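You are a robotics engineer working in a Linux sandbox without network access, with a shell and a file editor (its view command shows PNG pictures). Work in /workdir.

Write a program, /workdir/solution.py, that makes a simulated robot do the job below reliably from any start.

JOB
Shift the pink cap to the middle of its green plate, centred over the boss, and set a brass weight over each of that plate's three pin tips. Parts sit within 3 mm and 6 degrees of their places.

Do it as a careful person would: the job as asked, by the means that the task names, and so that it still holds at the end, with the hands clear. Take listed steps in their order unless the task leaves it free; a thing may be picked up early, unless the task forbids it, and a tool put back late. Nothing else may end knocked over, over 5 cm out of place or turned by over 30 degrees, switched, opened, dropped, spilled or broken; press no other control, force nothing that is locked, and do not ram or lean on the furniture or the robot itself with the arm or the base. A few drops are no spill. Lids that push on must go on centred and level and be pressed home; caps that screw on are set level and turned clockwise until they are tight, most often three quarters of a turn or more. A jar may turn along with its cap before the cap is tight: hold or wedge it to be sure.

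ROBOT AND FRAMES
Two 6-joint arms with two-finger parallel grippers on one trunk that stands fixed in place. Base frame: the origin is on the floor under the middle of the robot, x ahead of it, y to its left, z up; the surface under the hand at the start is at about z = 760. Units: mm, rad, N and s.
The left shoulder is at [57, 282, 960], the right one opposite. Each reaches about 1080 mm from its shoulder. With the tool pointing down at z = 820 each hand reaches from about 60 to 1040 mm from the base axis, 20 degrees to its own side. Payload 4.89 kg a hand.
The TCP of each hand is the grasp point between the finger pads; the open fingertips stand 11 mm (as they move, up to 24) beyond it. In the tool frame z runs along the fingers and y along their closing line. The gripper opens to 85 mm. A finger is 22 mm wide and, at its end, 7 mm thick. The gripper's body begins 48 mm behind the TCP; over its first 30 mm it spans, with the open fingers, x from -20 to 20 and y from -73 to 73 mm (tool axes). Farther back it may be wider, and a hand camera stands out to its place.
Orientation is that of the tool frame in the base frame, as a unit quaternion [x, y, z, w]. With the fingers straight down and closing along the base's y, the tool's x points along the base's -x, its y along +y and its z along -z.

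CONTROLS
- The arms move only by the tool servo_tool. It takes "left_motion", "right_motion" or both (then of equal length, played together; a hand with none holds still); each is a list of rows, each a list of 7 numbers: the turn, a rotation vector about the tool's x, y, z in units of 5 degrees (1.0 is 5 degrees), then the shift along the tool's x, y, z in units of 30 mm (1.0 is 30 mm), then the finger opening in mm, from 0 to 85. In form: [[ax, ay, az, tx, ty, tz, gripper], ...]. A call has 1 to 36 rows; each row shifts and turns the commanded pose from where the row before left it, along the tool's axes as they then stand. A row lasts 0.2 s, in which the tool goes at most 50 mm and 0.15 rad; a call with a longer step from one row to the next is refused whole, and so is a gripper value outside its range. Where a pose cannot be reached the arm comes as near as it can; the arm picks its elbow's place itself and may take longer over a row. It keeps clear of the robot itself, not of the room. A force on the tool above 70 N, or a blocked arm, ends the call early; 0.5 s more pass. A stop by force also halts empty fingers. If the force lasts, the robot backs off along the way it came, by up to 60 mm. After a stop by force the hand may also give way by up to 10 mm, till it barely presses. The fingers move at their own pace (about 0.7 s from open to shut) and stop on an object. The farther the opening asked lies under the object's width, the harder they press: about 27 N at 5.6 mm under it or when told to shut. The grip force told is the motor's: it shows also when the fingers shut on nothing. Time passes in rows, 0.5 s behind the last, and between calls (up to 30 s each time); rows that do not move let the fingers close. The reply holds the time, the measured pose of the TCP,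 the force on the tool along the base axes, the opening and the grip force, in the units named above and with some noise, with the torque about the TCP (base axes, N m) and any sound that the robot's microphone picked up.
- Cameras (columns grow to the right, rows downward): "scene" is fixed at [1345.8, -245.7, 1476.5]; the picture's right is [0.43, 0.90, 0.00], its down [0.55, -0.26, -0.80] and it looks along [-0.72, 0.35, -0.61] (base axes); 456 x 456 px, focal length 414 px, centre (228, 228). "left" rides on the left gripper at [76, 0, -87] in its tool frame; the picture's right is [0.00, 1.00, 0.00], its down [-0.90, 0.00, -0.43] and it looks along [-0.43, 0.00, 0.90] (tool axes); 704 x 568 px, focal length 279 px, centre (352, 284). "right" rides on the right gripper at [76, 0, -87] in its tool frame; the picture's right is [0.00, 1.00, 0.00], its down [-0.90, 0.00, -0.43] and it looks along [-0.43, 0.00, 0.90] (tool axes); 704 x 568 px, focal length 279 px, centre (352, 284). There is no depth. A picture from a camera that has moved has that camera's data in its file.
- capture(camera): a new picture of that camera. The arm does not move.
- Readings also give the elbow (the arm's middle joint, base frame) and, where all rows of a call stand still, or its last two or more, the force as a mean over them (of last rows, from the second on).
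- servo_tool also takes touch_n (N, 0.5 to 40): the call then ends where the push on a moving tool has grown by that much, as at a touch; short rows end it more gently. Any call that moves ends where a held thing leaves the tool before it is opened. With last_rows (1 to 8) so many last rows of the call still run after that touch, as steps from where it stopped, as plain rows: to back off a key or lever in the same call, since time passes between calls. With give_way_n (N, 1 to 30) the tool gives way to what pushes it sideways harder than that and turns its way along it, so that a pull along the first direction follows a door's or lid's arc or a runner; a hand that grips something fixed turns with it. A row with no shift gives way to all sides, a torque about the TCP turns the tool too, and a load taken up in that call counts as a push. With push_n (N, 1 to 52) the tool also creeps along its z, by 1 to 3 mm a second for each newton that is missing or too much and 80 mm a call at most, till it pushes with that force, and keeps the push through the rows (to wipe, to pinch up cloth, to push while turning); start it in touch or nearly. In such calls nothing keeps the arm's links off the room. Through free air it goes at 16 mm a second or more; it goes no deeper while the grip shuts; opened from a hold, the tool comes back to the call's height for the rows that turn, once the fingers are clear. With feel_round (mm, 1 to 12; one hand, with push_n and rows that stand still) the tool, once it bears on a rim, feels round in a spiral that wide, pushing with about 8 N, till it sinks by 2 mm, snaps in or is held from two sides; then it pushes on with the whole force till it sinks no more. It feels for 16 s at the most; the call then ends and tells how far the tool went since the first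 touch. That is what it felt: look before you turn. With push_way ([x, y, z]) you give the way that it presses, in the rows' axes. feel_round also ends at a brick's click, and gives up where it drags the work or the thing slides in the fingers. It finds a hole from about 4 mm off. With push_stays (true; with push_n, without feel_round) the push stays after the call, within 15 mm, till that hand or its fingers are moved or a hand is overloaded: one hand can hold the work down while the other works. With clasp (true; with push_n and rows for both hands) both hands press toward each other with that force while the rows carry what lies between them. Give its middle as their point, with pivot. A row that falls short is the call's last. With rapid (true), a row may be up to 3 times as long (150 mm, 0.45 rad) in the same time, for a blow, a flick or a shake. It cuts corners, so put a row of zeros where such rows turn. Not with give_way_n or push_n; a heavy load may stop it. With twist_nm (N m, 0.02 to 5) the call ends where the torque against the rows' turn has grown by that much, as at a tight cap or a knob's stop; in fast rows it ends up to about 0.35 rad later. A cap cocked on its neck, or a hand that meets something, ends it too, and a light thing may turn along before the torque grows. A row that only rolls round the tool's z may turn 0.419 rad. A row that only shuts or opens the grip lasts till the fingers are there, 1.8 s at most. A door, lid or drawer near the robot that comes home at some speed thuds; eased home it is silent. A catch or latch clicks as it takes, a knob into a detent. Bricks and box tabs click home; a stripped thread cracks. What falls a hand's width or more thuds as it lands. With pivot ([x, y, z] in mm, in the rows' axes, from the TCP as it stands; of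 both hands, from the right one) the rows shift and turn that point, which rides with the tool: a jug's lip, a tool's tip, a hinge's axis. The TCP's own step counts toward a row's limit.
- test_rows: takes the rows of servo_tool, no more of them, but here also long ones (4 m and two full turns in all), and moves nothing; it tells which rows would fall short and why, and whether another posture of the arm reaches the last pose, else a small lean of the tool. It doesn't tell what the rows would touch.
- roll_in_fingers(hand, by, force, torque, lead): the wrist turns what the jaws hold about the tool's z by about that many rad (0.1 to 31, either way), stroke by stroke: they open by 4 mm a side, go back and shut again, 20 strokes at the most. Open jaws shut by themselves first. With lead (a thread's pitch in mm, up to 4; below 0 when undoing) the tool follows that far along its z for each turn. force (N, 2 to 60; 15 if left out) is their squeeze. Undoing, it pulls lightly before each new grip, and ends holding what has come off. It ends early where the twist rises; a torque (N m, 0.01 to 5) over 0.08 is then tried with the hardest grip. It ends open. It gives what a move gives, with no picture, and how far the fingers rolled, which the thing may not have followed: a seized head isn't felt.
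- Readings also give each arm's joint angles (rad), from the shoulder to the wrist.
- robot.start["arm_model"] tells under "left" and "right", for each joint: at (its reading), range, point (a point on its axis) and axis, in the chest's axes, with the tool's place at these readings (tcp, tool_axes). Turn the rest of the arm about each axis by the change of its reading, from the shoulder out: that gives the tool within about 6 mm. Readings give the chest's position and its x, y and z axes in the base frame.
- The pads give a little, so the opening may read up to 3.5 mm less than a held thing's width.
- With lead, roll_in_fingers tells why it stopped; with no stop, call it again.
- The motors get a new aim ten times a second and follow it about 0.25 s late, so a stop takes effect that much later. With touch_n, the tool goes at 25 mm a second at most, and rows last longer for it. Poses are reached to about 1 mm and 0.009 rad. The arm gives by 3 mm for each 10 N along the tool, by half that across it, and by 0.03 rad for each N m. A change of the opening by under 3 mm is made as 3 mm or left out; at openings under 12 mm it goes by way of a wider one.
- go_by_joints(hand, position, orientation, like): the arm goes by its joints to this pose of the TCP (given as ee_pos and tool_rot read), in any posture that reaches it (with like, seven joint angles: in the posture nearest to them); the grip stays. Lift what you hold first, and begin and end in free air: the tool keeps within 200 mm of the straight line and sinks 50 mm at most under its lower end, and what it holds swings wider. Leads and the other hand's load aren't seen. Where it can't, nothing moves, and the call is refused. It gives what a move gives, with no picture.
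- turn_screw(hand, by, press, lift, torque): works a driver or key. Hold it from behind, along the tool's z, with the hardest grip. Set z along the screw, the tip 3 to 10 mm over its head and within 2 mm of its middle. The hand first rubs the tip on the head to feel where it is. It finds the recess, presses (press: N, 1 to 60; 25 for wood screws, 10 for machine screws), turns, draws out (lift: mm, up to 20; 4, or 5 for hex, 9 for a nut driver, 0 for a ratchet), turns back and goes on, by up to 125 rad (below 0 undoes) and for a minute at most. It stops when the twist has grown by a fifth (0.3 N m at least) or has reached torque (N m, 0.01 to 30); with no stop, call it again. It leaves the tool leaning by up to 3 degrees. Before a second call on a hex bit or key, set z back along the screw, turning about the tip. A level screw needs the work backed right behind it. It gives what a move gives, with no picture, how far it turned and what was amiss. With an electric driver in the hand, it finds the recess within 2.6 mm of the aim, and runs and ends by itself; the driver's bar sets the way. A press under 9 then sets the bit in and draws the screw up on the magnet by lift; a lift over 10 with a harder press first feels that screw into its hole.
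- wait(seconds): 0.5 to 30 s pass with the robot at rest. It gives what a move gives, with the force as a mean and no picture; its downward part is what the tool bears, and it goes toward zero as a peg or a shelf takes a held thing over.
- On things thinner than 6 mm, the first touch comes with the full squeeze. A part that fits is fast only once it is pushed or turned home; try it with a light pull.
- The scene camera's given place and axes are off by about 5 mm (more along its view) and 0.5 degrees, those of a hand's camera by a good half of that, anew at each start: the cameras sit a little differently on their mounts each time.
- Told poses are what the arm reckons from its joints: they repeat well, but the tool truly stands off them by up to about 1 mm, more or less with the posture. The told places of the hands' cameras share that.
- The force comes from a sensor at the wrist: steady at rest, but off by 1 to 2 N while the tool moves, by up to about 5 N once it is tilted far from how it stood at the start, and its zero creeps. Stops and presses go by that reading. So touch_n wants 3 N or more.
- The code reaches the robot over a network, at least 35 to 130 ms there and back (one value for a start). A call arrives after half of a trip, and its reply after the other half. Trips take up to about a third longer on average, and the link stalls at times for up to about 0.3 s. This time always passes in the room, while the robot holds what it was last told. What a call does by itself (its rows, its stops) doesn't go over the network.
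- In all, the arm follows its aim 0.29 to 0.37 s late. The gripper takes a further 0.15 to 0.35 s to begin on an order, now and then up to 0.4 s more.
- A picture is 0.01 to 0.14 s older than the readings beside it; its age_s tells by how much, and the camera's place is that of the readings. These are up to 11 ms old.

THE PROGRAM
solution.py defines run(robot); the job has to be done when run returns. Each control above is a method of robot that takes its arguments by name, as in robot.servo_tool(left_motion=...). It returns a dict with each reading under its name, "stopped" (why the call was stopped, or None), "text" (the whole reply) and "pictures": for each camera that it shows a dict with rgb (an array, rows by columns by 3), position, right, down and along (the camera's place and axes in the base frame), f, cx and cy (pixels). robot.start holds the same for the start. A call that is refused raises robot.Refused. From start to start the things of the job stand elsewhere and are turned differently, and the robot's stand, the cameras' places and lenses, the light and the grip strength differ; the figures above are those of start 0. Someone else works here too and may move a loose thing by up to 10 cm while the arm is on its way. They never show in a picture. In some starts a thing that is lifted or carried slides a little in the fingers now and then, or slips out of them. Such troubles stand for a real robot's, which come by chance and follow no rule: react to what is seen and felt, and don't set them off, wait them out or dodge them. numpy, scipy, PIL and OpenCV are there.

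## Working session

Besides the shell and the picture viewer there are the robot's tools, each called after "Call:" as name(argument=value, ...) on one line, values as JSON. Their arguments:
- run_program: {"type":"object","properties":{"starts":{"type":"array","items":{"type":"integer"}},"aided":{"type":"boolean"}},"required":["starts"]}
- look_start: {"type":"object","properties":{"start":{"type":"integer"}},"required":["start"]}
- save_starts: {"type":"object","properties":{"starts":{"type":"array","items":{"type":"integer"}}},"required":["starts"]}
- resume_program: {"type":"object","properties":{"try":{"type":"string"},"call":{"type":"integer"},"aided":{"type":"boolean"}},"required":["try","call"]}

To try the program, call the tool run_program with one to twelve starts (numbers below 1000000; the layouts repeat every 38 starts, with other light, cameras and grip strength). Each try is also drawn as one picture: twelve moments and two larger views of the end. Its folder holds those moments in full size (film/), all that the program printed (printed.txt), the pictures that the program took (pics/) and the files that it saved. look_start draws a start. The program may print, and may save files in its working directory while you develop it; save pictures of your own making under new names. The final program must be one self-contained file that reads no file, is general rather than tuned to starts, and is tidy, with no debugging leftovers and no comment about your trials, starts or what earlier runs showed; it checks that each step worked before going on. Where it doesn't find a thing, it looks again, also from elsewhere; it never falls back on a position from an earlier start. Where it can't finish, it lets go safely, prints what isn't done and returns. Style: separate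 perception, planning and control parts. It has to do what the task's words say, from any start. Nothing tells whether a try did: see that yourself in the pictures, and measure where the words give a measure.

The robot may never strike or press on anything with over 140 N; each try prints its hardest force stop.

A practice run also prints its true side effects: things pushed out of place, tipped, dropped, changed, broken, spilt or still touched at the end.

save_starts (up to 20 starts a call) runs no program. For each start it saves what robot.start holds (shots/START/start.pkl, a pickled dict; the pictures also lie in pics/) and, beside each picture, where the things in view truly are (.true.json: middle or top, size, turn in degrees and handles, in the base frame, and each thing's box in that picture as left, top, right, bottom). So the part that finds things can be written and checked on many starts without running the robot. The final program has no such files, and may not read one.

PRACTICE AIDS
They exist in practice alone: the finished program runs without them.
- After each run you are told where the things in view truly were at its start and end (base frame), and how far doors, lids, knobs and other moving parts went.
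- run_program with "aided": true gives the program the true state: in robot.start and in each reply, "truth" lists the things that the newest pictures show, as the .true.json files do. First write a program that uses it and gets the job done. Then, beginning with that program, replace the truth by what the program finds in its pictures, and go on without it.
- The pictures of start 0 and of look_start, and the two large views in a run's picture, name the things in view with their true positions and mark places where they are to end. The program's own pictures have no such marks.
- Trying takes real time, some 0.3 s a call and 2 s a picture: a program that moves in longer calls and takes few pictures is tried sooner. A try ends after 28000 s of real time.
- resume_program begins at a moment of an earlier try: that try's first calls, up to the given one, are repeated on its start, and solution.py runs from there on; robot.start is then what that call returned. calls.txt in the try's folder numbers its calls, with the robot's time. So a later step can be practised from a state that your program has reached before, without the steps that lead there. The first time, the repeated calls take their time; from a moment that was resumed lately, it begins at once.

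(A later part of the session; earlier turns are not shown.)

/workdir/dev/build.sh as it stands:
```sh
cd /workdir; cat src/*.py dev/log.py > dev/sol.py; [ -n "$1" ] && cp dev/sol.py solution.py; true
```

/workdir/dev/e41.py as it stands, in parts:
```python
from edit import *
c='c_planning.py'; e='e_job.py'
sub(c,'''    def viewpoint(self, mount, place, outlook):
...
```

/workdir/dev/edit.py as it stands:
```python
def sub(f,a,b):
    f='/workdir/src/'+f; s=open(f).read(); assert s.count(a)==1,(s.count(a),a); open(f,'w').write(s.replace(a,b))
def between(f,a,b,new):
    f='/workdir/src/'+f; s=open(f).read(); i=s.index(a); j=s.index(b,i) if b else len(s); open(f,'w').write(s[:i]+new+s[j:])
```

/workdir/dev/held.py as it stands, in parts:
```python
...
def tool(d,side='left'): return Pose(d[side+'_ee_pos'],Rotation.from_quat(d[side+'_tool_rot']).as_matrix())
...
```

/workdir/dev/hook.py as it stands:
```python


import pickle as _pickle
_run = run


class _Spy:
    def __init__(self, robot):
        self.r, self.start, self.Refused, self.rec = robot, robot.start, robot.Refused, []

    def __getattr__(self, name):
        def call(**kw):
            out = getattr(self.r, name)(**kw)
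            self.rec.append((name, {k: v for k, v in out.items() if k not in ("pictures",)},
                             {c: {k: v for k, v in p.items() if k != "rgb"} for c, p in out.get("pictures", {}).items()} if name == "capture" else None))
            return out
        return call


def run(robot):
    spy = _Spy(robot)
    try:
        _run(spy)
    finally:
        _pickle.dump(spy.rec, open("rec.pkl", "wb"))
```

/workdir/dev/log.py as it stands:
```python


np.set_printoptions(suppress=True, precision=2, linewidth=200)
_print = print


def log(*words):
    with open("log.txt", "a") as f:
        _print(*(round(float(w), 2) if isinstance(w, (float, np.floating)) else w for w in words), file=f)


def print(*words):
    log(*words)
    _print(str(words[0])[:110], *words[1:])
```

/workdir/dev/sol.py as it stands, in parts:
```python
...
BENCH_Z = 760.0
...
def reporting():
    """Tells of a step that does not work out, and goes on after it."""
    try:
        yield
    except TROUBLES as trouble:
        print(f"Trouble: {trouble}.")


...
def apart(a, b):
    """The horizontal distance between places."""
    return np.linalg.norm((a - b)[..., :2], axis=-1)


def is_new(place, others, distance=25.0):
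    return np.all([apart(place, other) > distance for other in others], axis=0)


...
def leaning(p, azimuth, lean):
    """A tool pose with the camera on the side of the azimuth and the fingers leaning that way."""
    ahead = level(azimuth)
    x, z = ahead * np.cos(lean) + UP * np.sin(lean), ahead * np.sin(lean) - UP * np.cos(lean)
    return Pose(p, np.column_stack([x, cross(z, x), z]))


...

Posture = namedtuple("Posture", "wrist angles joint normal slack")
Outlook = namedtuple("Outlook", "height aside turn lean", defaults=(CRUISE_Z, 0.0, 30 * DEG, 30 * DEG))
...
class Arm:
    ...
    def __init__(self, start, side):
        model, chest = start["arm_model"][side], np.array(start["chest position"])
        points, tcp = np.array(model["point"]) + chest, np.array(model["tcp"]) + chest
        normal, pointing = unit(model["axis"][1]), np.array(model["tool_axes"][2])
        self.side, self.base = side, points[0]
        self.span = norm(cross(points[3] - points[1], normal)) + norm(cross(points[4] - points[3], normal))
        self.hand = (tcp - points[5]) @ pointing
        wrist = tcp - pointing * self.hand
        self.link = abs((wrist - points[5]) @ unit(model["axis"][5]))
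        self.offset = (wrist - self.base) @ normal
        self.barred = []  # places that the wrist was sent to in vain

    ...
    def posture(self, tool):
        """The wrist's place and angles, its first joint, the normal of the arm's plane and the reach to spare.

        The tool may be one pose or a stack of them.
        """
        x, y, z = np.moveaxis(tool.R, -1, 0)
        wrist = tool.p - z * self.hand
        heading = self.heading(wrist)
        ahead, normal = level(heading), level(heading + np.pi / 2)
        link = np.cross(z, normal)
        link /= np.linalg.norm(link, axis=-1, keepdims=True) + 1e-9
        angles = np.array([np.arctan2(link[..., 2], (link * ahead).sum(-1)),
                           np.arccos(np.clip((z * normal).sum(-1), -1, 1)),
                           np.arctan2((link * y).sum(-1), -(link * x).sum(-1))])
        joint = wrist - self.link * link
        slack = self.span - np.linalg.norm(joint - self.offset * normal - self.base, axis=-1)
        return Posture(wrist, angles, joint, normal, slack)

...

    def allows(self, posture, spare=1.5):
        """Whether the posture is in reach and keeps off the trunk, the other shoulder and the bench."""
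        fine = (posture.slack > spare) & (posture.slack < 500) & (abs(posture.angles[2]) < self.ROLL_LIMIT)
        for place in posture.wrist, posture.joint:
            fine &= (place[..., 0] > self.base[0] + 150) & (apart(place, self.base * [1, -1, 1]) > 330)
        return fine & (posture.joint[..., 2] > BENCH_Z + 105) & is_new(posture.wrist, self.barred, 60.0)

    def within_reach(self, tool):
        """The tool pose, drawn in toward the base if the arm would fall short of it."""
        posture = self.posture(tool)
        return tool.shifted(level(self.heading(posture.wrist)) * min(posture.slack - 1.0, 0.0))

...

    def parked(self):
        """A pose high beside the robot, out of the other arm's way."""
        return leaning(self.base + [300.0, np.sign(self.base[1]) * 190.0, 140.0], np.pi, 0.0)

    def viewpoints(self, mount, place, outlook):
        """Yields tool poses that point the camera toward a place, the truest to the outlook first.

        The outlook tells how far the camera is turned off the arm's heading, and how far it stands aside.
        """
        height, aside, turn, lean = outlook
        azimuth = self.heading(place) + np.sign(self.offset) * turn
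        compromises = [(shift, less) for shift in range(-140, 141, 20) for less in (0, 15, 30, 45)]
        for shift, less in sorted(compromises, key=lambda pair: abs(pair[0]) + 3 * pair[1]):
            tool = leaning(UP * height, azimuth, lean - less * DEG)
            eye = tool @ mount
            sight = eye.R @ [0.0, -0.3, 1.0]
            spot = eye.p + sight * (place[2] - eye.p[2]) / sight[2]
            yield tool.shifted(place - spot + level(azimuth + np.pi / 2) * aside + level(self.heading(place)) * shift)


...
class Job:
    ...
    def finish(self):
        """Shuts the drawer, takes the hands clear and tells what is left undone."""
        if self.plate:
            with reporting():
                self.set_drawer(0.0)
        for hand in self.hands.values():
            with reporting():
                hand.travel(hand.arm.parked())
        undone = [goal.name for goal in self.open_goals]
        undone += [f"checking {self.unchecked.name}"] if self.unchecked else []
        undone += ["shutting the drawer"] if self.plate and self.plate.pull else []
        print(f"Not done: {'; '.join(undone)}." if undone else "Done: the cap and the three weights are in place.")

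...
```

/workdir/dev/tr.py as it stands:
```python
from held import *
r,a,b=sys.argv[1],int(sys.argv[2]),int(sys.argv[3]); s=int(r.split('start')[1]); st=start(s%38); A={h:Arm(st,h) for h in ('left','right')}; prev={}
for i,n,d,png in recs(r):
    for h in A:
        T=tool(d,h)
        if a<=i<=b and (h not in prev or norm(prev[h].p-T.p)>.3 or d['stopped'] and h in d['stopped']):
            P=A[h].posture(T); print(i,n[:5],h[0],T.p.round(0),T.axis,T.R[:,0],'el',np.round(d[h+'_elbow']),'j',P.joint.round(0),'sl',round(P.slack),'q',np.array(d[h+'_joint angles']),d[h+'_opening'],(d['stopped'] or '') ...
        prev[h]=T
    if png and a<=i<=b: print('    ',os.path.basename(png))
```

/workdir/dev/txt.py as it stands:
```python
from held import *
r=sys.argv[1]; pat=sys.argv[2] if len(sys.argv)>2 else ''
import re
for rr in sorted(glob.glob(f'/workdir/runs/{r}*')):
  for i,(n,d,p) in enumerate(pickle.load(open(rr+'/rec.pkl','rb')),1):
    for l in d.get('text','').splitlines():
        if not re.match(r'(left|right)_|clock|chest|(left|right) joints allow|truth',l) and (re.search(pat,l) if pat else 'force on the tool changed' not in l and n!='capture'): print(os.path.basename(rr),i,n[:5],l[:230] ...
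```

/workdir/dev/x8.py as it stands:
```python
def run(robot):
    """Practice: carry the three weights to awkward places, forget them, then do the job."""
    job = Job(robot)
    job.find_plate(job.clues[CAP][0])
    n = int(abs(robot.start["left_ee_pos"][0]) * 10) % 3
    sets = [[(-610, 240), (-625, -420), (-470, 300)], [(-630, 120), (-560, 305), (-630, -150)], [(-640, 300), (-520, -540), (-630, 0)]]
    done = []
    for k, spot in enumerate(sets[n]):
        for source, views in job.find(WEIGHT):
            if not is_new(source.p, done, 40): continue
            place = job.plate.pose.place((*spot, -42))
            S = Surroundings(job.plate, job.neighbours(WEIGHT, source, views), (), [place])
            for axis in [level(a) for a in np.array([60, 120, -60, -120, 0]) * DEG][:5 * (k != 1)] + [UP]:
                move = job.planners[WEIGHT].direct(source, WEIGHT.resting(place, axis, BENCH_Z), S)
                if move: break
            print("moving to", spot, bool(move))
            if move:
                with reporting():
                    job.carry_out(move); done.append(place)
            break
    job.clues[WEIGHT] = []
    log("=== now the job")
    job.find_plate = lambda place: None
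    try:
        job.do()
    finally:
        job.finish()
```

Call:
run_program(starts=[10,0,11,20,5,7], aided=true)

```text
start 10: the program ran to its end; ended at 510 s after 214 calls; force stops 0; side effects: none; picture: runs/029_start10/film.png
truly, at the start (base frame, mm): pink cap middle [756.0, 255.0, 772.0], turned -13.0 degrees; brass weight middle [546.0, 88.0, 775.0], turned -53.0 degrees; brass weight middle [605.0, -65.0, 775.0], turned 46.0 degrees; brass weight middle [669.0, -13.0, 775.0], turned -71.0 degrees; sponge middle [660.0, -270.0, 776.0]; batch card middle [665.0, 285.0, 760.0], its own corners [[608.0, 215.0, 760.0], [712.0, 207.0, 760.0], [723.0, 355.0, 760.0], [618.0, 362.0, 760.0]], 100% lying open; ink pad middle [665.0, 445.0, 768.0], turned -90.0 degrees; hex key middle [650.0, 115.0, 762.0], turned -65.0 degrees; rubber stamp middle [685.0, 560.0, 799.0], turned -85.0 degrees; blank left-hand green plate middle [873.0, -61.0, 767.0], turned -88.0 degrees; sample cup middle [710.0, -460.0, 793.0], turned -90.0 degrees; bench scale middle [900.0, -325.0, 769.0], turned -90.0 degrees
truly, at the end (base frame, mm): pink cap middle [982.0, 274.0, 815.0], turned 150.0 degrees; brass weight middle [1079.0, 181.0, 817.0], turned -35.0 degrees; brass weight middle [1078.0, 298.0, 817.0], turned -77.0 degrees; brass weight middle [867.0, 181.0, 817.0], turned -79.0 degrees; scrap tin middle [635.0, -635.0, 785.0], turned -90.0 degrees
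truly, parts that move: short fixture drawer slides from 0 (shut) to 420 (open) mm: 0 at the start, 0 to 0.3 on the way, 0.2 at the end; bench scale tare button slides from 0 (shut) to 2 (open) mm: -0 at the start, -0 to -0 on the way, -0 at the end
moving to (-610, 240) True
moving to (-625, -420) True
Trouble: the weight is no longer where it was seen.
moving to (-470, 300) True
Done: the cap and the three weights are in place.

start 0: the program ran to its end; ended at 418 s after 182 calls; force stops 0; side effects: none; picture: runs/029_start0/film.png
truly, at the start (base frame, mm): pink cap middle [881.0, 155.0, 817.0], turned -122.0 degrees; brass weight middle [495.0, -73.0, 775.0], turned 57.0 degrees; brass weight middle [646.0, -151.0, 775.0], turned -170.0 degrees; brass weight middle [559.0, 4.0, 775.0], turned 143.0 degrees; sponge middle [660.0, -320.0, 776.0]; batch card middle [665.0, 235.0, 760.0], its own corners [[608.0, 165.0, 760.0], [712.0, 157.0, 760.0], [723.0, 305.0, 760.0], [618.0, 312.0, 760.0]], 100% lying open; ink pad middle [665.0, 395.0, 768.0], turned -90.0 degrees; bench scale tare button middle [801.0, -446.0, 779.0], slid to -0.0 (shut 0.0, open 2.0); sample cup middle [710.0, -510.0, 793.0], turned -90.0 degrees; bench scale middle [900.0, -375.0, 769.0], turned -90.0 degrees; blank left-hand green plate middle [873.0, -111.0, 767.0], turned -88.0 degrees; rubber stamp middle [685.0, 510.0, 799.0], turned -85.0 degrees; hex key middle [650.0, 65.0, 762.0], turned -65.0 degrees; sample cup middle [750.0, -595.0, 793.0], turned -90.0 degrees; glue pump middle [967.0, -565.0, 934.0], slid to -0.0 (shut 0.0, open 13.0)
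truly, at the end (base frame, mm): pink cap middle [981.0, 224.0, 815.0], turned -115.0 degrees; brass weight middle [1078.0, 248.0, 817.0], turned -136.0 degrees; brass weight middle [868.0, 131.0, 817.0], turned -166.0 degrees; brass weight middle [1078.0, 130.0, 817.0], turned 176.0 degrees; scrap tin middle [635.0, -685.0, 785.0], turned -90.0 degrees
truly, parts that move: bench scale tare button slides from 0 (shut) to 2 (open) mm: -0 at the start, -0 to -0 on the way, -0 at the end; glue pump slides from 0 (shut) to 13 (open) mm: -0 at the start, -0 to -0 on the way, -0 at the end; short fixture drawer slides from 0 (shut) to 420 (open) mm: 0 at the start, 0 to 0 on the way, 0 at the end
moving to (-640, 300) True
moving to (-520, -540) True
Trouble: stopped in row 9 (left hand): the held thing left the tool.
moving to (-630, 0) True
Trouble: stopped in row 4 (right hand): the held thing left the tool.
Done: the cap and the three weights are in place.

start 11: the program crashed; ended at 88 s after 41 calls; force stops 0; side effects: none; picture: runs/029_start11/film.png
truly, at the start (base frame, mm): pink cap middle [873.0, 129.0, 816.0], turned 22.0 degrees; brass weight middle [527.0, -229.0, 775.0], turned -92.0 degrees; brass weight middle [426.0, -33.0, 775.0], turned 69.0 degrees; brass weight middle [553.0, -132.0, 775.0], turned 48.0 degrees; sponge middle [560.0, -370.0, 776.0]; blank left-hand green plate middle [773.0, -161.0, 767.0], turned -88.0 degrees; ink pad middle [565.0, 345.0, 768.0], turned -90.0 degrees; batch card middle [565.0, 185.0, 760.0], its own corners [[508.0, 115.0, 760.0], [612.0, 107.0, 760.0], [623.0, 255.0, 760.0], [518.0, 262.0, 760.0]], 100% lying open; hex key middle [550.0, 15.0, 762.0], turned -65.0 degrees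; rubber stamp middle [585.0, 460.0, 799.0], turned -85.0 degrees
truly, at the end (base frame, mm): pink cap middle [873.0, 129.0, 816.0], turned 22.0 degrees; brass weight middle [257.0, -241.0, 775.0], turned -120.0 degrees; brass weight middle [426.0, -33.0, 775.0], turned 69.0 degrees; brass weight middle [553.0, -132.0, 775.0], turned 48.0 degrees; sponge middle [560.0, -370.0, 776.0]; hex key middle [550.0, 15.0, 762.0], turned -65.0 degrees; scrap tin middle [535.0, -735.0, 785.0], turned -90.0 degrees; sample cup middle [610.0, -560.0, 793.0], turned -90.0 degrees; mixing stick middle [633.0, -750.0, 831.0], turned -90.0 degrees; sample cup middle [650.0, -645.0, 793.0], turned -90.0 degrees; stick pot middle [650.0, -750.0, 797.0], turned -90.0 degrees
truly, parts that move: short fixture drawer slides from 0 (shut) to 420 (open) mm: 0 at the start, 0 to 0 on the way, 0 at the end; bench scale tare button slides from 0 (shut) to 2 (open) mm: -0 at the start, -0 to -0 on the way, -0 at the end
moving to (-610, 240) True
Trouble: the weight is no longer where it was seen.
moving to (-625, -420) True
Trouble: the left hand did not get where it was sent.
Trouble: the left hand did not get where it was sent.
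Traceback (most recent call last):
  File "solution.py", line 1585, in run
    _run(spy)
    ~~~~^^^^^
  File "solution.py", line 1544, in run
    for source, views in job.find(WEIGHT):
                         ~~~~~~~~^^^^^^^^
  File "solution.py", line 1349, in find
    pose, views = self.inspect(part, place, found)
                  ~~~~~~~~~~~~^^^^^^^^^^^^^^^^^^^^
  File "solution.py", line 1326, in inspect
    views = self.views_of(place, Outlook(aside=120.0), Outlook(aside=-120.0))
  File "solution.py", line 1257, in views_of
    return [hand.look_from(tool) for tool in tools]
            ~~~~~~~~~~~~~~^^^^^^
  File "solution.py", line 963, in look_from
    self.travel(tool)
    ~~~~~~~~~~~^^^^^^
  File "solution.py", line 1015, in travel
    self.move(*lifted(self.aim), *lifted(goal), goal)
    ~~~~~~~~~^^^^^^^^^^^^^^^^^^^^^^^^^^^^^^^^^^^^^^^^
  File "solution.py", line 1008, in move
    raise Trouble(stopped.split(";")[0])
<run_path>.Trouble: the left hand did not get where it was sent

start 20: the program ran to its end; ended at 504 s after 226 calls; force stops 0; side effects: none; picture: runs/029_start20/film.png
truly, at the start (base frame, mm): pink cap middle [844.0, 241.0, 816.0], turned -94.0 degrees; brass weight middle [617.0, -125.0, 775.0], turned -113.0 degrees; brass weight middle [464.0, -40.0, 775.0], turned -76.0 degrees; brass weight middle [675.0, 89.0, 775.0], turned 154.0 degrees; sponge middle [610.0, -270.0, 776.0]; batch card middle [615.0, 285.0, 760.0], its own corners [[558.0, 215.0, 760.0], [662.0, 207.0, 760.0], [673.0, 355.0, 760.0], [568.0, 362.0, 760.0]], 100% lying open; ink pad middle [615.0, 445.0, 768.0], turned -90.0 degrees; hex key middle [600.0, 115.0, 762.0], turned -65.0 degrees; rubber stamp middle [635.0, 560.0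, 799.0], turned -85.0 degrees; sample cup middle [660.0, -460.0, 793.0], turned -90.0 degrees; blank left-hand green plate middle [823.0, -61.0, 767.0], turned -88.0 degrees
truly, at the end (base frame, mm): pink cap middle [932.0, 273.0, 815.0], turned -93.0 degrees; brass weight middle [1028.0, 298.0, 817.0], turned -72.0 degrees; brass weight middle [1029.0, 181.0, 817.0], turned -31.0 degrees; brass weight middle [818.0, 181.0, 817.0], turned 146.0 degrees; scrap tin middle [585.0, -635.0, 785.0], turned -90.0 degrees; rubber stamp middle [635.0, 560.0, 799.0], turned -85.0 degrees; mixing stick middle [683.0, -650.0, 831.0], turned -90.0 degrees; ink pad middle [615.0, 445.0, 768.0], turned -90.0 degrees
truly, parts that move: short fixture drawer slides from 0 (shut) to 420 (open) mm: 0 at the start, 0 to 0 on the way, 0 at the end; bench scale tare button slides from 0 (shut) to 2 (open) mm: -0 at the start, -0 to -0 on the way, -0 at the end; glue pump slides from 0 (shut) to 13 (open) mm: -0 at the start, -0 to -0 on the way, -0 at the end
moving to (-640, 300) True
moving to (-520, -540) True
moving to (-630, 0) True
Done: the cap and the three weights are in place.

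start 5: the program ran to its end; ended at 574 s after 248 calls; force stops 0; side effects: none; picture: runs/029_start5/film.png
truly, at the start (base frame, mm): pink cap middle [821.0, 133.0, 817.0], turned 167.0 degrees; brass weight middle [570.0, -230.0, 775.0], turned 162.0 degrees; brass weight middle [453.0, -263.0, 775.0], turned -114.0 degrees; brass weight middle [527.0, -278.0, 775.0], turned -121.0 degrees; batch card middle [615.0, 135.0, 760.0], its own corners [[558.0, 65.0, 760.0], [662.0, 57.0, 760.0], [673.0, 205.0, 760.0], [568.0, 212.0, 760.0]], 100% lying open; sponge middle [610.0, -420.0, 776.0]; ink pad middle [615.0, 295.0, 768.0], turned -90.0 degrees; hex key middle [600.0, -35.0, 762.0], turned -65.0 degrees; sample cup middle [660.0, -610.0, 793.0], turned -90.0 degrees; bench scale tare button middle [751.0, -546.0, 779.0], slid to -0.0 (shut 0.0, open 2.0); rubber stamp middle [635.0, 410.0, 799.0], turned -85.0 degrees; bench scale middle [850.0, -475.0, 769.0], turned -90.0 degrees; blank left-hand green plate middle [823.0, -211.0, 767.0], turned -88.0 degrees; glued left-hand green plate middle [967.0, 126.0, 805.0], turned -90.0 degrees; sample cup middle [700.0, -695.0, 793.0], turned -90.0 degrees
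truly, at the end (base frame, mm): pink cap middle [931.0, 124.0, 815.0], turned 170.0 degrees; brass weight middle [1028.0, 30.0, 817.0], turned 94.0 degrees; brass weight middle [1028.0, 148.0, 817.0], turned 151.0 degrees; brass weight middle [816.0, 31.0, 817.0], turned 125.0 degrees; scrap tin middle [585.0, -785.0, 785.0], turned -90.0 degrees; sample cup middle [660.0, -610.0, 793.0], turned -90.0 degrees
truly, parts that move: bench scale tare button slides from 0 (shut) to 2 (open) mm: -0 at the start, -0 to -0 on the way, -0 at the end; short fixture drawer slides from 0 (shut) to 420 (open) mm: 0 at the start, 0 to 0.5 on the way, 0.1 at the end
moving to (-630, 120) True
moving to (-560, 305) True
Trouble: stopped in row 27 (left hand): the held thing left the tool.
moving to (-630, -150) True
Trouble: stopped in row 10 (left hand): the held thing left the tool.
Trouble: the weight is no longer where it was seen.
Trouble: stopped in row 10 (left hand): the held thing left the tool.
Trouble: stopped in row 8 (left hand): the held thing left the tool.
Trouble: stopped in row 24 (left hand): the held thing left the tool.
Done: the cap and the three weights are in place.

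start 7: the program ran to its end; ended at 500 s after 220 calls; force stops 0; side effects: none; picture: runs/029_start7/film.png
truly, at the start (base frame, mm): pink cap middle [852.0, 55.0, 816.0], turned 148.0 degrees; brass weight middle [487.0, -134.0, 775.0], turned 112.0 degrees; brass weight middle [665.0, -57.0, 775.0], turned 57.0 degrees; brass weight middle [448.0, -241.0, 775.0], turned 143.0 degrees; sponge middle [560.0, -420.0, 776.0]; blank left-hand green plate middle [773.0, -211.0, 767.0], turned -88.0 degrees; batch card middle [565.0, 135.0, 760.0], its own corners [[508.0, 65.0, 760.0], [612.0, 57.0, 760.0], [623.0, 205.0, 760.0], [518.0, 212.0, 760.0]], 100% lying open; hex key middle [550.0, -35.0, 762.0], turned -65.0 degrees; ink pad middle [565.0, 295.0, 768.0], turned -90.0 degrees; bench scale tare button middle [701.0, -546.0, 779.0], slid to -0.0 (shut 0.0, open 2.0); bench scale middle [800.0, -475.0, 769.0], turned -90.0 degrees; sample cup middle [610.0, -610.0, 793.0], turned -90.0 degrees; rubber stamp middle [585.0, 410.0, 799.0], turned -85.0 degrees
truly, at the end (base frame, mm): pink cap middle [882.0, 124.0, 815.0], turned 154.0 degrees; brass weight middle [767.0, 31.0, 817.0], turned 95.0 degrees; brass weight middle [978.0, 30.0, 817.0], turned 30.0 degrees; brass weight middle [979.0, 148.0, 817.0], turned -179.0 degrees; sample cup middle [610.0, -610.0, 793.0], turned -90.0 degrees; scrap tin middle [535.0, -785.0, 785.0], turned -90.0 degrees; sponge middle [560.0, -420.0, 776.0]; mixing stick middle [633.0, -800.0, 831.0], turned -90.0 degrees; rubber stamp middle [585.0, 410.0, 799.0], turned -85.0 degrees; sample cup middle [650.0, -695.0, 793.0], turned -90.0 degrees
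truly, parts that move: bench scale tare button slides from 0 (shut) to 2 (open) mm: -0 at the start, -0 to -0 on the way, -0 at the end; short fixture drawer slides from 0 (shut) to 420 (open) mm: 0 at the start, 0 to 0 on the way, 0 at the end
moving to (-640, 300) True
Trouble: the right hand did not get where it was sent.
moving to (-520, -540) True
moving to (-630, 0) True
Done: the cap and the three weights are in place.
```

```bash
cd /workdir/dev; python txt.py 029 'leant|reach|blocked|clear|near' | head -20; python tr.py 029_start11 26 41 | cut -c1-200; grep -n "did not get" -B4 -A3 ../runs/029_start7/log.txt
```

```text
029_start11 30 servo left hand out of reach, approached as far as the arm can: row 15 (row 15: the arm would meet the other arm; short by 6.0 mm and 0.017 rad)
029_start11 31 servo left hand out of reach, approached as far as the arm can: row 1 (row 1: the arm would meet the other arm; short by 5.0 mm and 0.017 rad)
029_start11 32 servo left hand out of reach, approached as far as the arm can: row 3 (row 3: the arm would meet the other arm; short by 5.0 mm and 0.0 rad)
029_start11 35 servo left hand out of reach, approached as far as the arm can: row 1 (row 1: the arm would meet the other arm; short by 26.0 mm and 0.0 rad)
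029_start11 36 servo left hand out of reach, approached as far as the arm can: row 2 (row 2: the arm would meet the other arm; short by 37.0 mm and 0.0 rad)
029_start11 40 servo left hand out of reach, approached as far as the arm can: row 1 (row 1: the arm would meet the other arm; short by 21.0 mm and 0.0 rad)
029_start11 41 servo left hand out of reach, approached as far as the arm can: row 2 (row 2: the arm would meet the other arm; short by 13.0 mm and 0.017 rad)
029_start7 31 servo right hand out of reach, approached as far as the arm can: row 34 (row 34: the arm would meet the other arm; short by 5.0 mm and 0.017 rad)
029_start7 32 servo right hand out of reach, approached as far as the arm can: row 1 (row 1: the arm would meet the other arm; short by 6.0 mm and 0.017 rad)
26 servo l [ 494. -139.  793.] [ 0.12 -0.32 -0.94] [ 0.34 -0.88  0.34] el [ 267.  251. 1291.] j [389.  -4. 991.] sl 296 q [0.66 0.68 0.   1.76 2.74 1.4  2.62] 38.3 
     036_left.png
29 servo l [ 493. -139.  823.] [ 0.12 -0.32 -0.94] [ 0.34 -0.88  0.34] el [ 252.  262. 1305.] j [ 388.   -4. 1021.] sl 294 q [0.66 0.62 0.   1.75 2.68 1.4  2.62] 24.0 
30 servo l [ 258. -237.  846.] [-0.03 -0.34 -0.94] [-0.08 -0.94  0.34] el [ 173.  229. 1322.] j [ 214.  -74. 1046.] sl 310 q [1.01 0.55 0.   1.8  2.63 1.36 2.52] 24.0 
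32 servo l [ 257. -237.  839.] [-0.03 -0.34 -0.94] [-0.09 -0.94  0.34] el [ 175.  225. 1320.] j [ 214.  -74. 1040.] sl 310 q [1.01 0.56 0.   1.81 2.65 1.36 2.51] 24.0 
37 servo l [ 257. -237.  793.] [-0.03 -0.34 -0.94] [-0.09 -0.94  0.34] el [ 191.  200. 1300.] j [214. -74. 993.] sl 316 q [1.01 0.64 0.   1.82 2.75 1.36 2.51] 24.0 stopped in row 25 (left hand): the f
39 servo l [ 257. -237.  833.] [-0.03 -0.34 -0.94] [-0.09 -0.94  0.34] el [ 177.  222. 1318.] j [ 214.  -74. 1033.] sl 312 q [1.01 0.57 0.   1.81 2.66 1.36 2.51] 38.1 
40 servo l [ 257. -237.  842.] [-0.03 -0.34 -0.94] [-0.09 -0.94  0.34] el [ 174.  227. 1321.] j [ 213.  -73. 1042.] sl 311 q [1.01 0.56 0.   1.81 2.64 1.36 2.51] 38.1 
41 servo l [ 257. -237.  841.] [-0.03 -0.34 -0.94] [-0.09 -0.94  0.34] el [ 174.  227. 1321.] j [ 214.  -74. 1042.] sl 311 q [1.01 0.56 0.   1.81 2.64 1.36 2.51] 38.1 
6-moving to (-640, 300) True
7-move right 7.84 [244.09 429.09 771.9 ] [ 0.5  -0.87 -0.  ] pick [661.1  -40.67 796.35] [ 0.13 -0.63 -0.77] [-0.16  0.75 -0.64] put [-0.38  0.66 -0.64] [-0.32  0.56  0.77]
8-calibrated right 4 [881.07 123.66 801.45] 651 [-2.    2.18  5.38]
9-pick weight [ 0.38 -1.65 -0.01] held [-0.3  -0.09 27.71] planned [ 2.19 -0.02 25.97] 24.1 29.2
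10:Trouble: the right hand did not get where it was sent.
11-inspect weight [664.57 -57.01 775.05] [663.82 -55.72 780.  ] [664.41 -56.17 775.  ] [-0.  0.  1.] 1.03
12-neighbour cap [823.8    6.99 776.  ] 171.45 [828.72  16.17 767.07] 0.24
13-neighbour weight [ 486.71 -135.58  780.  ] 194.64 [ 487.51 -135.06  774.58] 0.97
```

```bash
cd /workdir/dev; cp sol.py sol_prev.py; cat > e42.py <<'EOF'
from edit import *
c='c_planning.py'; e='e_job.py'
sub(c,'"Posture", "wrist angles','"Posture", "tcp wrist angles')
sub(c,'return Posture(wrist, angles','return Posture(tool.p, wrist, angles')
sub(c,'''        """The wrist's place and angles, its first joint, the normal of the arm's plane and the reach to spare.
''','''        """The TCP, the wrist's place, angles and first joint, the normal of the arm's plane and the reach to spare.
''')
between(c,'    def allows(','    def within_reach','''    def allows(self, posture, spare=1.5):
        """Whether the posture is in reach and keeps off the trunk, the bench and the other arm as it is parked."""
        fine = (posture.slack > spare) & (posture.slack < 500) & (abs(posture.angles[2]) < self.ROLL_LIMIT)
        for place in posture.tcp, posture.wrist, posture.joint:
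            mirrored = place * [1, -1, 1]
            fine &= place[..., 0] > self.base[0] + 150
            fine &= (apart(mirrored, self.base) > 330) & (apart(mirrored, self.parked.p) > 200)
        return fine & (posture.joint[..., 2] > BENCH_Z + 105) & is_new(posture.wrist, self.barred, 60.0)

''')
between(c,'    def parked(self):','    def viewpoints','')
sub(c,'''        self.barred = []  # places''','''        self.parked = leaning(self.base + [300.0, np.sign(self.base[1]) * 190.0, 140.0], np.pi, 0.0)
        self.barred = []  # places''')
s=open('/workdir/src/'+e).read().replace('arm.parked()','arm.parked'); open('/workdir/src/'+e,'w').write(s)
EOF
python e42.py; sh build.sh; grep -n parked sol.py; python t37.py | grep -v '\[\]'; python t32.py 11 6 | cut -c1-80 | awk 'NR%24==1 || NR%24>12 || NR%24==0'; python t9.py > /tmp/t9.txt; grep -c . /tmp/t9.txt; grep -n "none\|DRAWER" /tmp/t9.txt | cut -c1-200
```

```text
648:        self.parked = leaning(self.base + [300.0, np.sign(self.base[1]) * 190.0, 140.0], np.pi, 0.0)
679:        """Whether the posture is in reach and keeps off the trunk, the bench and the other arm as it is parked."""
684:            fine &= (apart(mirrored, self.base) > 330) & (apart(mirrored, self.parked.p) > 200)
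1231:                hand.travel(hand.arm.parked)
1243:            other.travel(other.arm.parked)
11 [-100.  -50.    0.]
 -220 0 0 0 0 0 0 0 0 0 0 0 0 0 0 0 0 0 0 0 0 0 0 0b    22224432222233333211111
 -260 0 0 0 0 0 0 0 0 0 0 0 0 0 0 0 0 0 0 0 0 0 0b0b    22233432222243222111111
 -300 0 0 0 0 0 0 0 0 0 0 0 0 0 0 0 0 0 0 0 0 0 0 0b    22233232223333221111111
 -340 0 0 0 0 0 0 0 0 0 0 0 0 0 0 0 0 0 0 0 0 0 0 0b    22333223233333221112222
 -380 0 0 0 0 0 0 0 0 0 0 0 0 0 0 0 0 0 0 0 0 0 0 0b    22333222233323322222221
 -420 2 0 0 0 0 0 0 0 0 0 0 0 0 0 0 0 0 0 0 0 0 0 0b    23333222133322222222111
 -460 1b1 1 1 0 0 0 0 0 0 0 0 0 0 0 0 0 0 0 0 0 0 0b    12233222213232222211111
 -500 1 1 1 1 1 0 0 0 0 0 0 0 0 0 0 0 0 0 0 0 0 0 0b    22222222212232221111111
 -540 1 1 1 1 1 1 1 0 0 0 0 0 0 0 0 0 0 0 0 0 0 0b0b    22221112211132221111111
 -580 1 1 1 1 1 1 1 1 1 1 0 0 0 0 0 0 0 0 0 0 2 3 3b    22222211112222221111111
 -620 R 1 1 1 1 1 1 1 1 1 1 1 1 2 2 0 0 0 2 2 3 3 3b    1222222111132222111....
 -660 RbR Rb1 1 1 1 1 1 1 1 1 1b2 2 2 2 2 2 3 3 3b.     11122221111322211......
6 [-100. -150.    0.]
 -220 0 0 0 0 0 0 0 0 0 0 0 0 0 0 0 0 0 0 0 0 0 0b0b    22222234332222333333211
 -260 0 0 0 0 0 0 0 0 0 0 0 0 0 0 0 0 0 0 0 0 0 0 0b    22222233322222342221111
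 -300 0 0 0 0 0 0 0 0 0 0 0 0 0 0 0 0 0 0 0 0 0 0b0b    22222333232233342221111
 -340 0 0 0 0 0 0 0 0 0 0 0 0 0 0 0 0 0 0 0 0 0 0 0b    22222333222333322211122
 -380 R 0 0 0 0 0 0 0 0 0 0 0 0 0 0 0 0 0 0 0 0 0 0b    22223333222333322322222
 -420 R R R 1b0 0 0 0 0 0 0 0 0 0 0 0 0 0 0 0 0 0b0b    11123332222133232222221
 -460 R R R 1 1 1 0 0 0 0 0 0 0 0 0 0 0 0 0 0 0 0 0b    11122332222123232222111
 -500 R R 1b1 1 1 1 0 0 0 0 0 0 0 0 0 0 0 0 0 0 0 0b    11122222222121232221111
 -540 RbR 1 1 1 1 1 1 1 1 0 0 0 0 0 0 0 0 0 0 0 0 0b    11122221112111222211111
 -580 R R 1 1 1 1 1 1 1 1 1 1 1 0 0 0 0 0 0 0 0 0 2b    11122222111112222211111
 -620 R R R R 1 1 1 1 1 1 1 1 1 1 1 1b2 2 0 0 2 2b3b    111222222111122222111..
 -660 . . R R R R 1 1 1 1 1 1 1 1 1 2 2 2 2 2 2b3 3b    1111122222111332221....
38
5:4 | cl 6.6 t0 (-33,35)(-33,35) s30 | DRAWER | DRAWER | wl 1.4 t0 (-60,15)(-45,15) s41 
25:24 | cl 6.7 t0 (-33,25)(-21,25) s25 | DRAWER | wl 6.4 t0 (-57,50)(-18,50) s4 | wl 1.1 t0 (-57,5)(-42,5) s32 
```

```bash
cd /workdir; sh dev/build.sh; diff -r dev/src_v6 src; python - <<'EOF'
s=open('dev/x8.py').read()
s=s.replace("""    for k, spot in enumerate(sets[n]):
        for source""","""    for k, spot in enumerate(sets[n]):
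      with reporting():
        for source""")
open('dev/x8.py','w').write(s)
EOF
cat dev/sol.py dev/x8.py dev/hook.py > solution.py; python -m py_compile solution.py && echo ok
```

```text
diff -r dev/src_v6/c_planning.py src/c_planning.py
12c12,13
< Posture = namedtuple("Posture", "wrist angles joint normal slack")
---
> Posture = namedtuple("Posture", "tcp wrist angles joint normal slack")
> Outlook = namedtuple("Outlook", "height aside turn lean", defaults=(CRUISE_Z, 0.0, 30 * DEG, 30 * DEG))
31a33
>         self.parked = leaning(self.base + [300.0, np.sign(self.base[1]) * 190.0, 140.0], np.pi, 0.0)
39c41
<         """The wrist's place and angles, its first joint, the normal of the arm's plane and the reach to spare.
---
>         """The TCP, the wrist's place, angles and first joint, the normal of the arm's plane and the reach to spare.
54c56
<         return Posture(wrist, angles, joint, normal, slack)
---
>         return Posture(tool.p, wrist, angles, joint, normal, slack)
58c60
<         ends = [posture.joint - share * self.offset * posture.normal for share in (0.0, 0.95, 1.1)]
---
>         ends = [posture.joint - share * self.offset * posture.normal for share in (0.0, 0.95, 1.15)]
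62c64
<         """Whether the posture is in reach and keeps off the trunk, the other shoulder and the bench."""
---
>         """Whether the posture is in reach and keeps off the trunk, the bench and the other arm as it is parked."""
64,65c66,69
<         for place in posture.wrist, posture.joint:
<             fine &= (place[..., 0] > self.base[0] + 150) & (apart(place, self.base * [1, -1, 1]) > 330)
---
>         for place in posture.tcp, posture.wrist, posture.joint:
>             mirrored = place * [1, -1, 1]
>             fine &= place[..., 0] > self.base[0] + 150
>             fine &= (apart(mirrored, self.base) > 330) & (apart(mirrored, self.parked.p) > 200)
91,93c95,96
<     def parked(self):
<         """A pose high beside the robot, out of the other arm's way."""
<         return leaning(self.base + [300.0, np.sign(self.base[1]) * 190.0, 140.0], np.pi, 0.0)
---
>     def viewpoints(self, mount, place, outlook):
>         """Yields tool poses that point the camera toward a place, the truest to the outlook first.
95,98c98
<     def viewpoint(self, mount, place, height=CRUISE_Z, aside=0.0, turn=30 * DEG, lean=30 * DEG):
<         """A tool pose from which the camera sees a place clear of the fingers, or None.
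< 
<         The camera is turned off the arm's heading by turn and stands beside the place by aside.
---
>         The outlook tells how far the camera is turned off the arm's heading, and how far it stands aside.
99a100
>         height, aside, turn, lean = outlook
107,110c108
<             tool = tool.shifted(place - spot + level(azimuth + np.pi / 2) * aside + level(self.heading(place)) * shift)
<             if self.allows(self.posture(tool), spare=20.0):
<                 return tool
<         return None
---
>             yield tool.shifted(place - spot + level(azimuth + np.pi / 2) * aside + level(self.heading(place)) * shift)
125a124,129
>     @staticmethod
>     def hides(eye, place):
>         """Whether the fingers may stand between the hand's camera, at this pose, and a place."""
>         right, down, along = eye.local(place)
>         return down > max(0.05 * along, abs(right) - 0.5 * along)
> 
259c263
<         roll = posture.angles[2, k] * np.sign(arm.offset)
---
>         roll, slack = posture.angles[2, k] * np.sign(arm.offset), posture.slack[k]
261c265
<                 + 0.15 * np.maximum(25 - posture.slack[k], 0) + 6 * skew[k]
---
>                 + 0.15 * np.maximum(25 - slack, 0) + 0.3 * np.maximum(5 - slack, 0) + 6 * skew[k]
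diff -r dev/src_v6/e_job.py src/e_job.py
17c17
<     LOOKOUTS = [(560.0, -50.0), (850.0, 150.0), (560.0, 300.0), (820.0, -200.0), (520.0, -350.0), (950.0, 350.0)]
---
>     LOOKOUTS = [(560, -50), (850, 150), (560, 300), (820, -200), (520, -350), (950, 350), (400, 400)]
57c57
<                 hand.travel(hand.arm.parked())
---
>                 hand.travel(hand.arm.parked)
69c69
<             other.travel(other.arm.parked())
---
>             other.travel(other.arm.parked)
76,78c76,79
<         """Pictures of a place, one for each outlook, by a hand that can take them."""
<         for hand in sorted(self.hands.values(), key=lambda hand: hand is not self.hand):
<             tools = [self.viewpoint(hand, place, **outlook) for outlook in outlooks]
---
>         """Pictures of a place, one for each outlook, by a hand that can take them, from another side if need be."""
>         hands = sorted(self.hands.values(), key=lambda hand: hand is not self.hand)
>         for hand, further in product(hands, np.multiply((0, 60, 120, 180), DEG)):
>             tools = [self.viewpoint(hand, place, outlook._replace(turn=outlook.turn + further)) for outlook in outlooks]
84,89c85,91
<     def viewpoint(self, hand, place, **outlook):
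<         """A tool pose over the work area from which to see a place, or None."""
<         tool = hand.arm.viewpoint(hand.mount, place, **outlook)
<         if tool and self.plate:
<             tool = Surroundings(self.plate).kept_in(tool)
<         return tool if tool and hand.arm.allows(hand.arm.posture(tool)) else None
---
>     def viewpoint(self, hand, place, outlook):
>         """A tool pose over the work area from which to see a place clear of the fingers, or None."""
>         tools = hand.arm.viewpoints(hand.mount, place, outlook)
>         for tool in map(Surroundings(self.plate).kept_in, tools) if self.plate else tools:
>             if hand.arm.allows(hand.arm.posture(tool), spare=20.0) and not Gripper.hides(tool @ hand.mount, place):
>                 return tool
>         return None
92c94
<         return self.views_of(np.r_[place[:2], BENCH_Z], dict(height=1000.0))
---
>         return self.views_of(np.r_[place[:2], BENCH_Z], Outlook(height=1000.0))
119c121
<         tools = [self.viewpoint(hand, plate.pose.p, turn=aside * DEG, lean=lean * DEG)
---
>         tools = [self.viewpoint(hand, plate.pose.p, Outlook(turn=aside * DEG, lean=lean * DEG))
149c151
<         views = self.views_of(place, dict(aside=120.0), dict(aside=-120.0))
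---
>         views = self.views_of(place, Outlook(aside=120.0), Outlook(aside=-120.0))
152c154
<                 views += self.views_of(place, dict(lean=5 * DEG, turn=60 * DEG))
---
>                 views += self.views_of(place, Outlook(lean=5 * DEG, turn=60 * DEG))
183c185
<         views = self.views_of(place, dict(aside=110.0, height=910.0), dict(aside=-110.0, height=910.0))
---
>         views = self.views_of(place, Outlook(aside=110.0, height=910.0), Outlook(aside=-110.0, height=910.0))
190c192
<                 miss = self.miss(goal, self.views_of(target, dict(aside=70.0), dict(aside=-70.0, lean=15 * DEG)))
---
>                 miss = self.miss(goal, self.views_of(target, Outlook(aside=70.0), Outlook(aside=-70.0, lean=15 * DEG)))
262c264
<             views = self.views_of(middle, dict(height=1090.0, lean=5 * DEG, turn=turn * DEG))
---
>             views = self.views_of(middle, Outlook(height=1090.0, lean=5 * DEG, turn=turn * DEG))
ok
```

Call:
run_program(starts=[11,7,6,4], aided=true)

```text
start 11: the program ran to its end; ended at 833 s after 342 calls; force stops 0; side effects: none; picture: runs/030_start11/film.png
truly, at the start (base frame, mm): pink cap middle [873.0, 129.0, 816.0], turned 22.0 degrees; brass weight middle [527.0, -229.0, 775.0], turned -92.0 degrees; brass weight middle [426.0, -33.0, 775.0], turned 69.0 degrees; brass weight middle [553.0, -132.0, 775.0], turned 48.0 degrees; sponge middle [560.0, -370.0, 776.0]; blank left-hand green plate middle [773.0, -161.0, 767.0], turned -88.0 degrees; ink pad middle [565.0, 345.0, 768.0], turned -90.0 degrees; batch card middle [565.0, 185.0, 760.0], its own corners [[508.0, 115.0, 760.0], [612.0, 107.0, 760.0], [623.0, 255.0, 760.0], [518.0, 262.0, 760.0]], 100% lying open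; hex key middle [550.0, 15.0, 762.0], turned -65.0 degrees; rubber stamp middle [585.0, 460.0, 799.0], turned -85.0 degrees
truly, at the end (base frame, mm): pink cap middle [881.0, 174.0, 815.0], turned 25.0 degrees; brass weight middle [272.0, 415.0, 772.0], turned -149.0 degrees; brass weight middle [978.0, 81.0, 817.0], turned -63.0 degrees; scrap tin middle [535.0, -735.0, 785.0], turned -90.0 degrees; sample cup middle [610.0, -560.0, 793.0], turned -90.0 degrees; rubber stamp middle [585.0, 460.0, 799.0], turned -85.0 degrees; sample cup middle [650.0, -645.0, 793.0], turned -90.0 degrees
truly, parts that move: short fixture drawer slides from 0 (shut) to 420 (open) mm: 0 at the start, 0 to 0.1 on the way, 0 at the end; bench scale tare button slides from 0 (shut) to 2 (open) mm: -0 at the start, -0 to -0 on the way, -0 at the end
moving to (-610, 240) True
moving to (-625, -420) True
moving to (-470, 300) True
Trouble: the weight is no longer where it was seen.
There is no weight that can be taken.
There is no weight that can be taken.
Not done: a weight over the near corner pin.

start 7: the program ran to its end; ended at 510 s after 204 calls; force stops 0; side effects: none; picture: runs/030_start7/film.png
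truly, at the start (base frame, mm): pink cap middle [852.0, 55.0, 816.0], turned 148.0 degrees; brass weight middle [487.0, -134.0, 775.0], turned 112.0 degrees; brass weight middle [665.0, -57.0, 775.0], turned 57.0 degrees; brass weight middle [448.0, -241.0, 775.0], turned 143.0 degrees; sponge middle [560.0, -420.0, 776.0]; blank left-hand green plate middle [773.0, -211.0, 767.0], turned -88.0 degrees; batch card middle [565.0, 135.0, 760.0], its own corners [[508.0, 65.0, 760.0], [612.0, 57.0, 760.0], [623.0, 205.0, 760.0], [518.0, 212.0, 760.0]], 100% lying open; hex key middle [550.0, -35.0, 762.0], turned -65.0 degrees; ink pad middle [565.0, 295.0, 768.0], turned -90.0 degrees; bench scale tare button middle [701.0, -546.0, 779.0], slid to -0.0 (shut 0.0, open 2.0); bench scale middle [800.0, -475.0, 769.0], turned -90.0 degrees; sample cup middle [610.0, -610.0, 793.0], turned -90.0 degrees; rubber stamp middle [585.0, 410.0, 799.0], turned -85.0 degrees
truly, at the end (base frame, mm): pink cap middle [882.0, 123.0, 815.0], turned 154.0 degrees; brass weight middle [978.0, 31.0, 817.0], turned 1.0 degrees; brass weight middle [767.0, 31.0, 817.0], turned 24.0 degrees; brass weight middle [979.0, 148.0, 817.0], turned -66.0 degrees; sample cup middle [610.0, -610.0, 793.0], turned -90.0 degrees; scrap tin middle [535.0, -785.0, 785.0], turned -90.0 degrees; sponge middle [560.0, -420.0, 776.0]; mixing stick middle [633.0, -800.0, 831.0], turned -90.0 degrees; sample cup middle [650.0, -695.0, 793.0], turned -90.0 degrees; rubber stamp middle [585.0, 410.0, 799.0], turned -85.0 degrees
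truly, parts that move: bench scale tare button slides from 0 (shut) to 2 (open) mm: -0 at the start, -0 to -0 on the way, -0 at the end; short fixture drawer slides from 0 (shut) to 420 (open) mm: 0 at the start, 0 to 0.1 on the way, 0 at the end
moving to (-640, 300) True
moving to (-520, -540) True
moving to (-630, 0) True
Done: the cap and the three weights are in place.

start 6: the program ran to its end; ended at 515 s after 208 calls; force stops 0; side effects: none; picture: runs/030_start6/film.png
truly, at the start (base frame, mm): pink cap middle [778.0, 48.0, 817.0], turned 55.0 degrees; brass weight middle [558.0, -188.0, 775.0], turned -96.0 degrees; brass weight middle [505.0, -236.0, 775.0], turned -147.0 degrees; brass weight middle [443.0, -244.0, 775.0], turned -154.0 degrees; batch card middle [565.0, 85.0, 760.0], its own corners [[507.0, 15.0, 760.0], [612.0, 8.0, 760.0], [623.0, 155.0, 760.0], [518.0, 162.0, 760.0]], 100% lying open; ink pad middle [565.0, 245.0, 768.0], turned -90.0 degrees; hex key middle [550.0, -85.0, 762.0], turned -65.0 degrees; sponge middle [560.0, -470.0, 776.0]; rubber stamp middle [585.0, 360.0, 799.0], turned -85.0 degrees; blank left-hand green plate middle [773.0, -261.0, 767.0], turned -88.0 degrees; bench scale tare button middle [701.0, -596.0, 779.0], slid to -0.0 (shut 0.0, open 2.0); bench scale middle [800.0, -525.0, 769.0], turned -90.0 degrees; glued left-hand green plate middle [916.0, 77.0, 805.0], turned -90.0 degrees; sample cup middle [610.0, -660.0, 793.0], turned -90.0 degrees
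truly, at the end (base frame, mm): pink cap middle [881.0, 75.0, 815.0], turned 57.0 degrees; brass weight middle [978.0, 98.0, 817.0], turned -79.0 degrees; brass weight middle [978.0, -19.0, 817.0], turned -110.0 degrees; brass weight middle [766.0, -19.0, 817.0], turned -127.0 degrees; sample cup middle [610.0, -660.0, 793.0], turned -90.0 degrees; sponge middle [560.0, -470.0, 776.0]; scrap tin middle [535.0, -835.0, 785.0], turned -90.0 degrees
truly, parts that move: bench scale tare button slides from 0 (shut) to 2 (open) mm: -0 at the start, -0 to -0 on the way, -0 at the end; short fixture drawer slides from 0 (shut) to 420 (open) mm: 0 at the start, 0 to 0.1 on the way, 0.1 at the end
moving to (-610, 240) True
Trouble: the weight is no longer where it was seen.
moving to (-625, -420) True
Trouble: stopped in row 8 (right hand): the held thing left the tool.
moving to (-470, 300) True
Trouble: stopped in row 21 (left hand): the held thing left the tool.
Trouble: stopped in row 12 (left hand): the held thing left the tool.
Trouble: the weight does not come to rest at its place.
Done: the cap and the three weights are in place.

start 4: the program ran to its end; ended at 674 s after 275 calls; force stops 0; side effects: none; picture: runs/030_start4/film.png
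truly, at the start (base frame, mm): pink cap middle [921.0, 164.0, 817.0], turned 55.0 degrees; brass weight middle [690.0, -122.0, 775.0], turned -71.0 degrees; brass weight middle [634.0, -124.0, 775.0], turned -59.0 degrees; brass weight middle [584.0, -67.0, 775.0], turned -69.0 degrees; ink pad middle [715.0, 295.0, 768.0], turned -90.0 degrees; rubber stamp middle [735.0, 410.0, 799.0], turned -85.0 degrees; batch card middle [715.0, 135.0, 760.0], its own corners [[658.0, 65.0, 760.0], [762.0, 57.0, 760.0], [773.0, 205.0, 760.0], [668.0, 212.0, 760.0]], 100% lying open; hex key middle [700.0, -35.0, 762.0], turned -65.0 degrees; sponge middle [710.0, -420.0, 776.0]
truly, at the end (base frame, mm): pink cap middle [1032.0, 124.0, 815.0], turned 61.0 degrees; brass weight middle [1128.0, 148.0, 817.0], turned 6.0 degrees; brass weight middle [1128.0, 31.0, 817.0], turned 3.0 degrees; brass weight middle [917.0, 30.0, 817.0], turned -55.0 degrees
truly, parts that move: short fixture drawer slides from 0 (shut) to 420 (open) mm: 0 at the start, 0 to 159.2 on the way, 0 at the end; bench scale tare button slides from 0 (shut) to 2 (open) mm: -0 at the start, -0 to -0 on the way, -0 at the end
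moving to (-640, 300) True
moving to (-520, -540) True
moving to (-630, 0) True
Trouble: stopped in row 22 (left hand): the held thing left the tool.
Trouble: the weight does not come to rest at its place.
Trouble: stopped in row 7 (left hand): the held thing left the tool.
Trouble: stopped in row 8 (left hand): the held thing left the tool.
Done: the cap and the three weights are in place.
```

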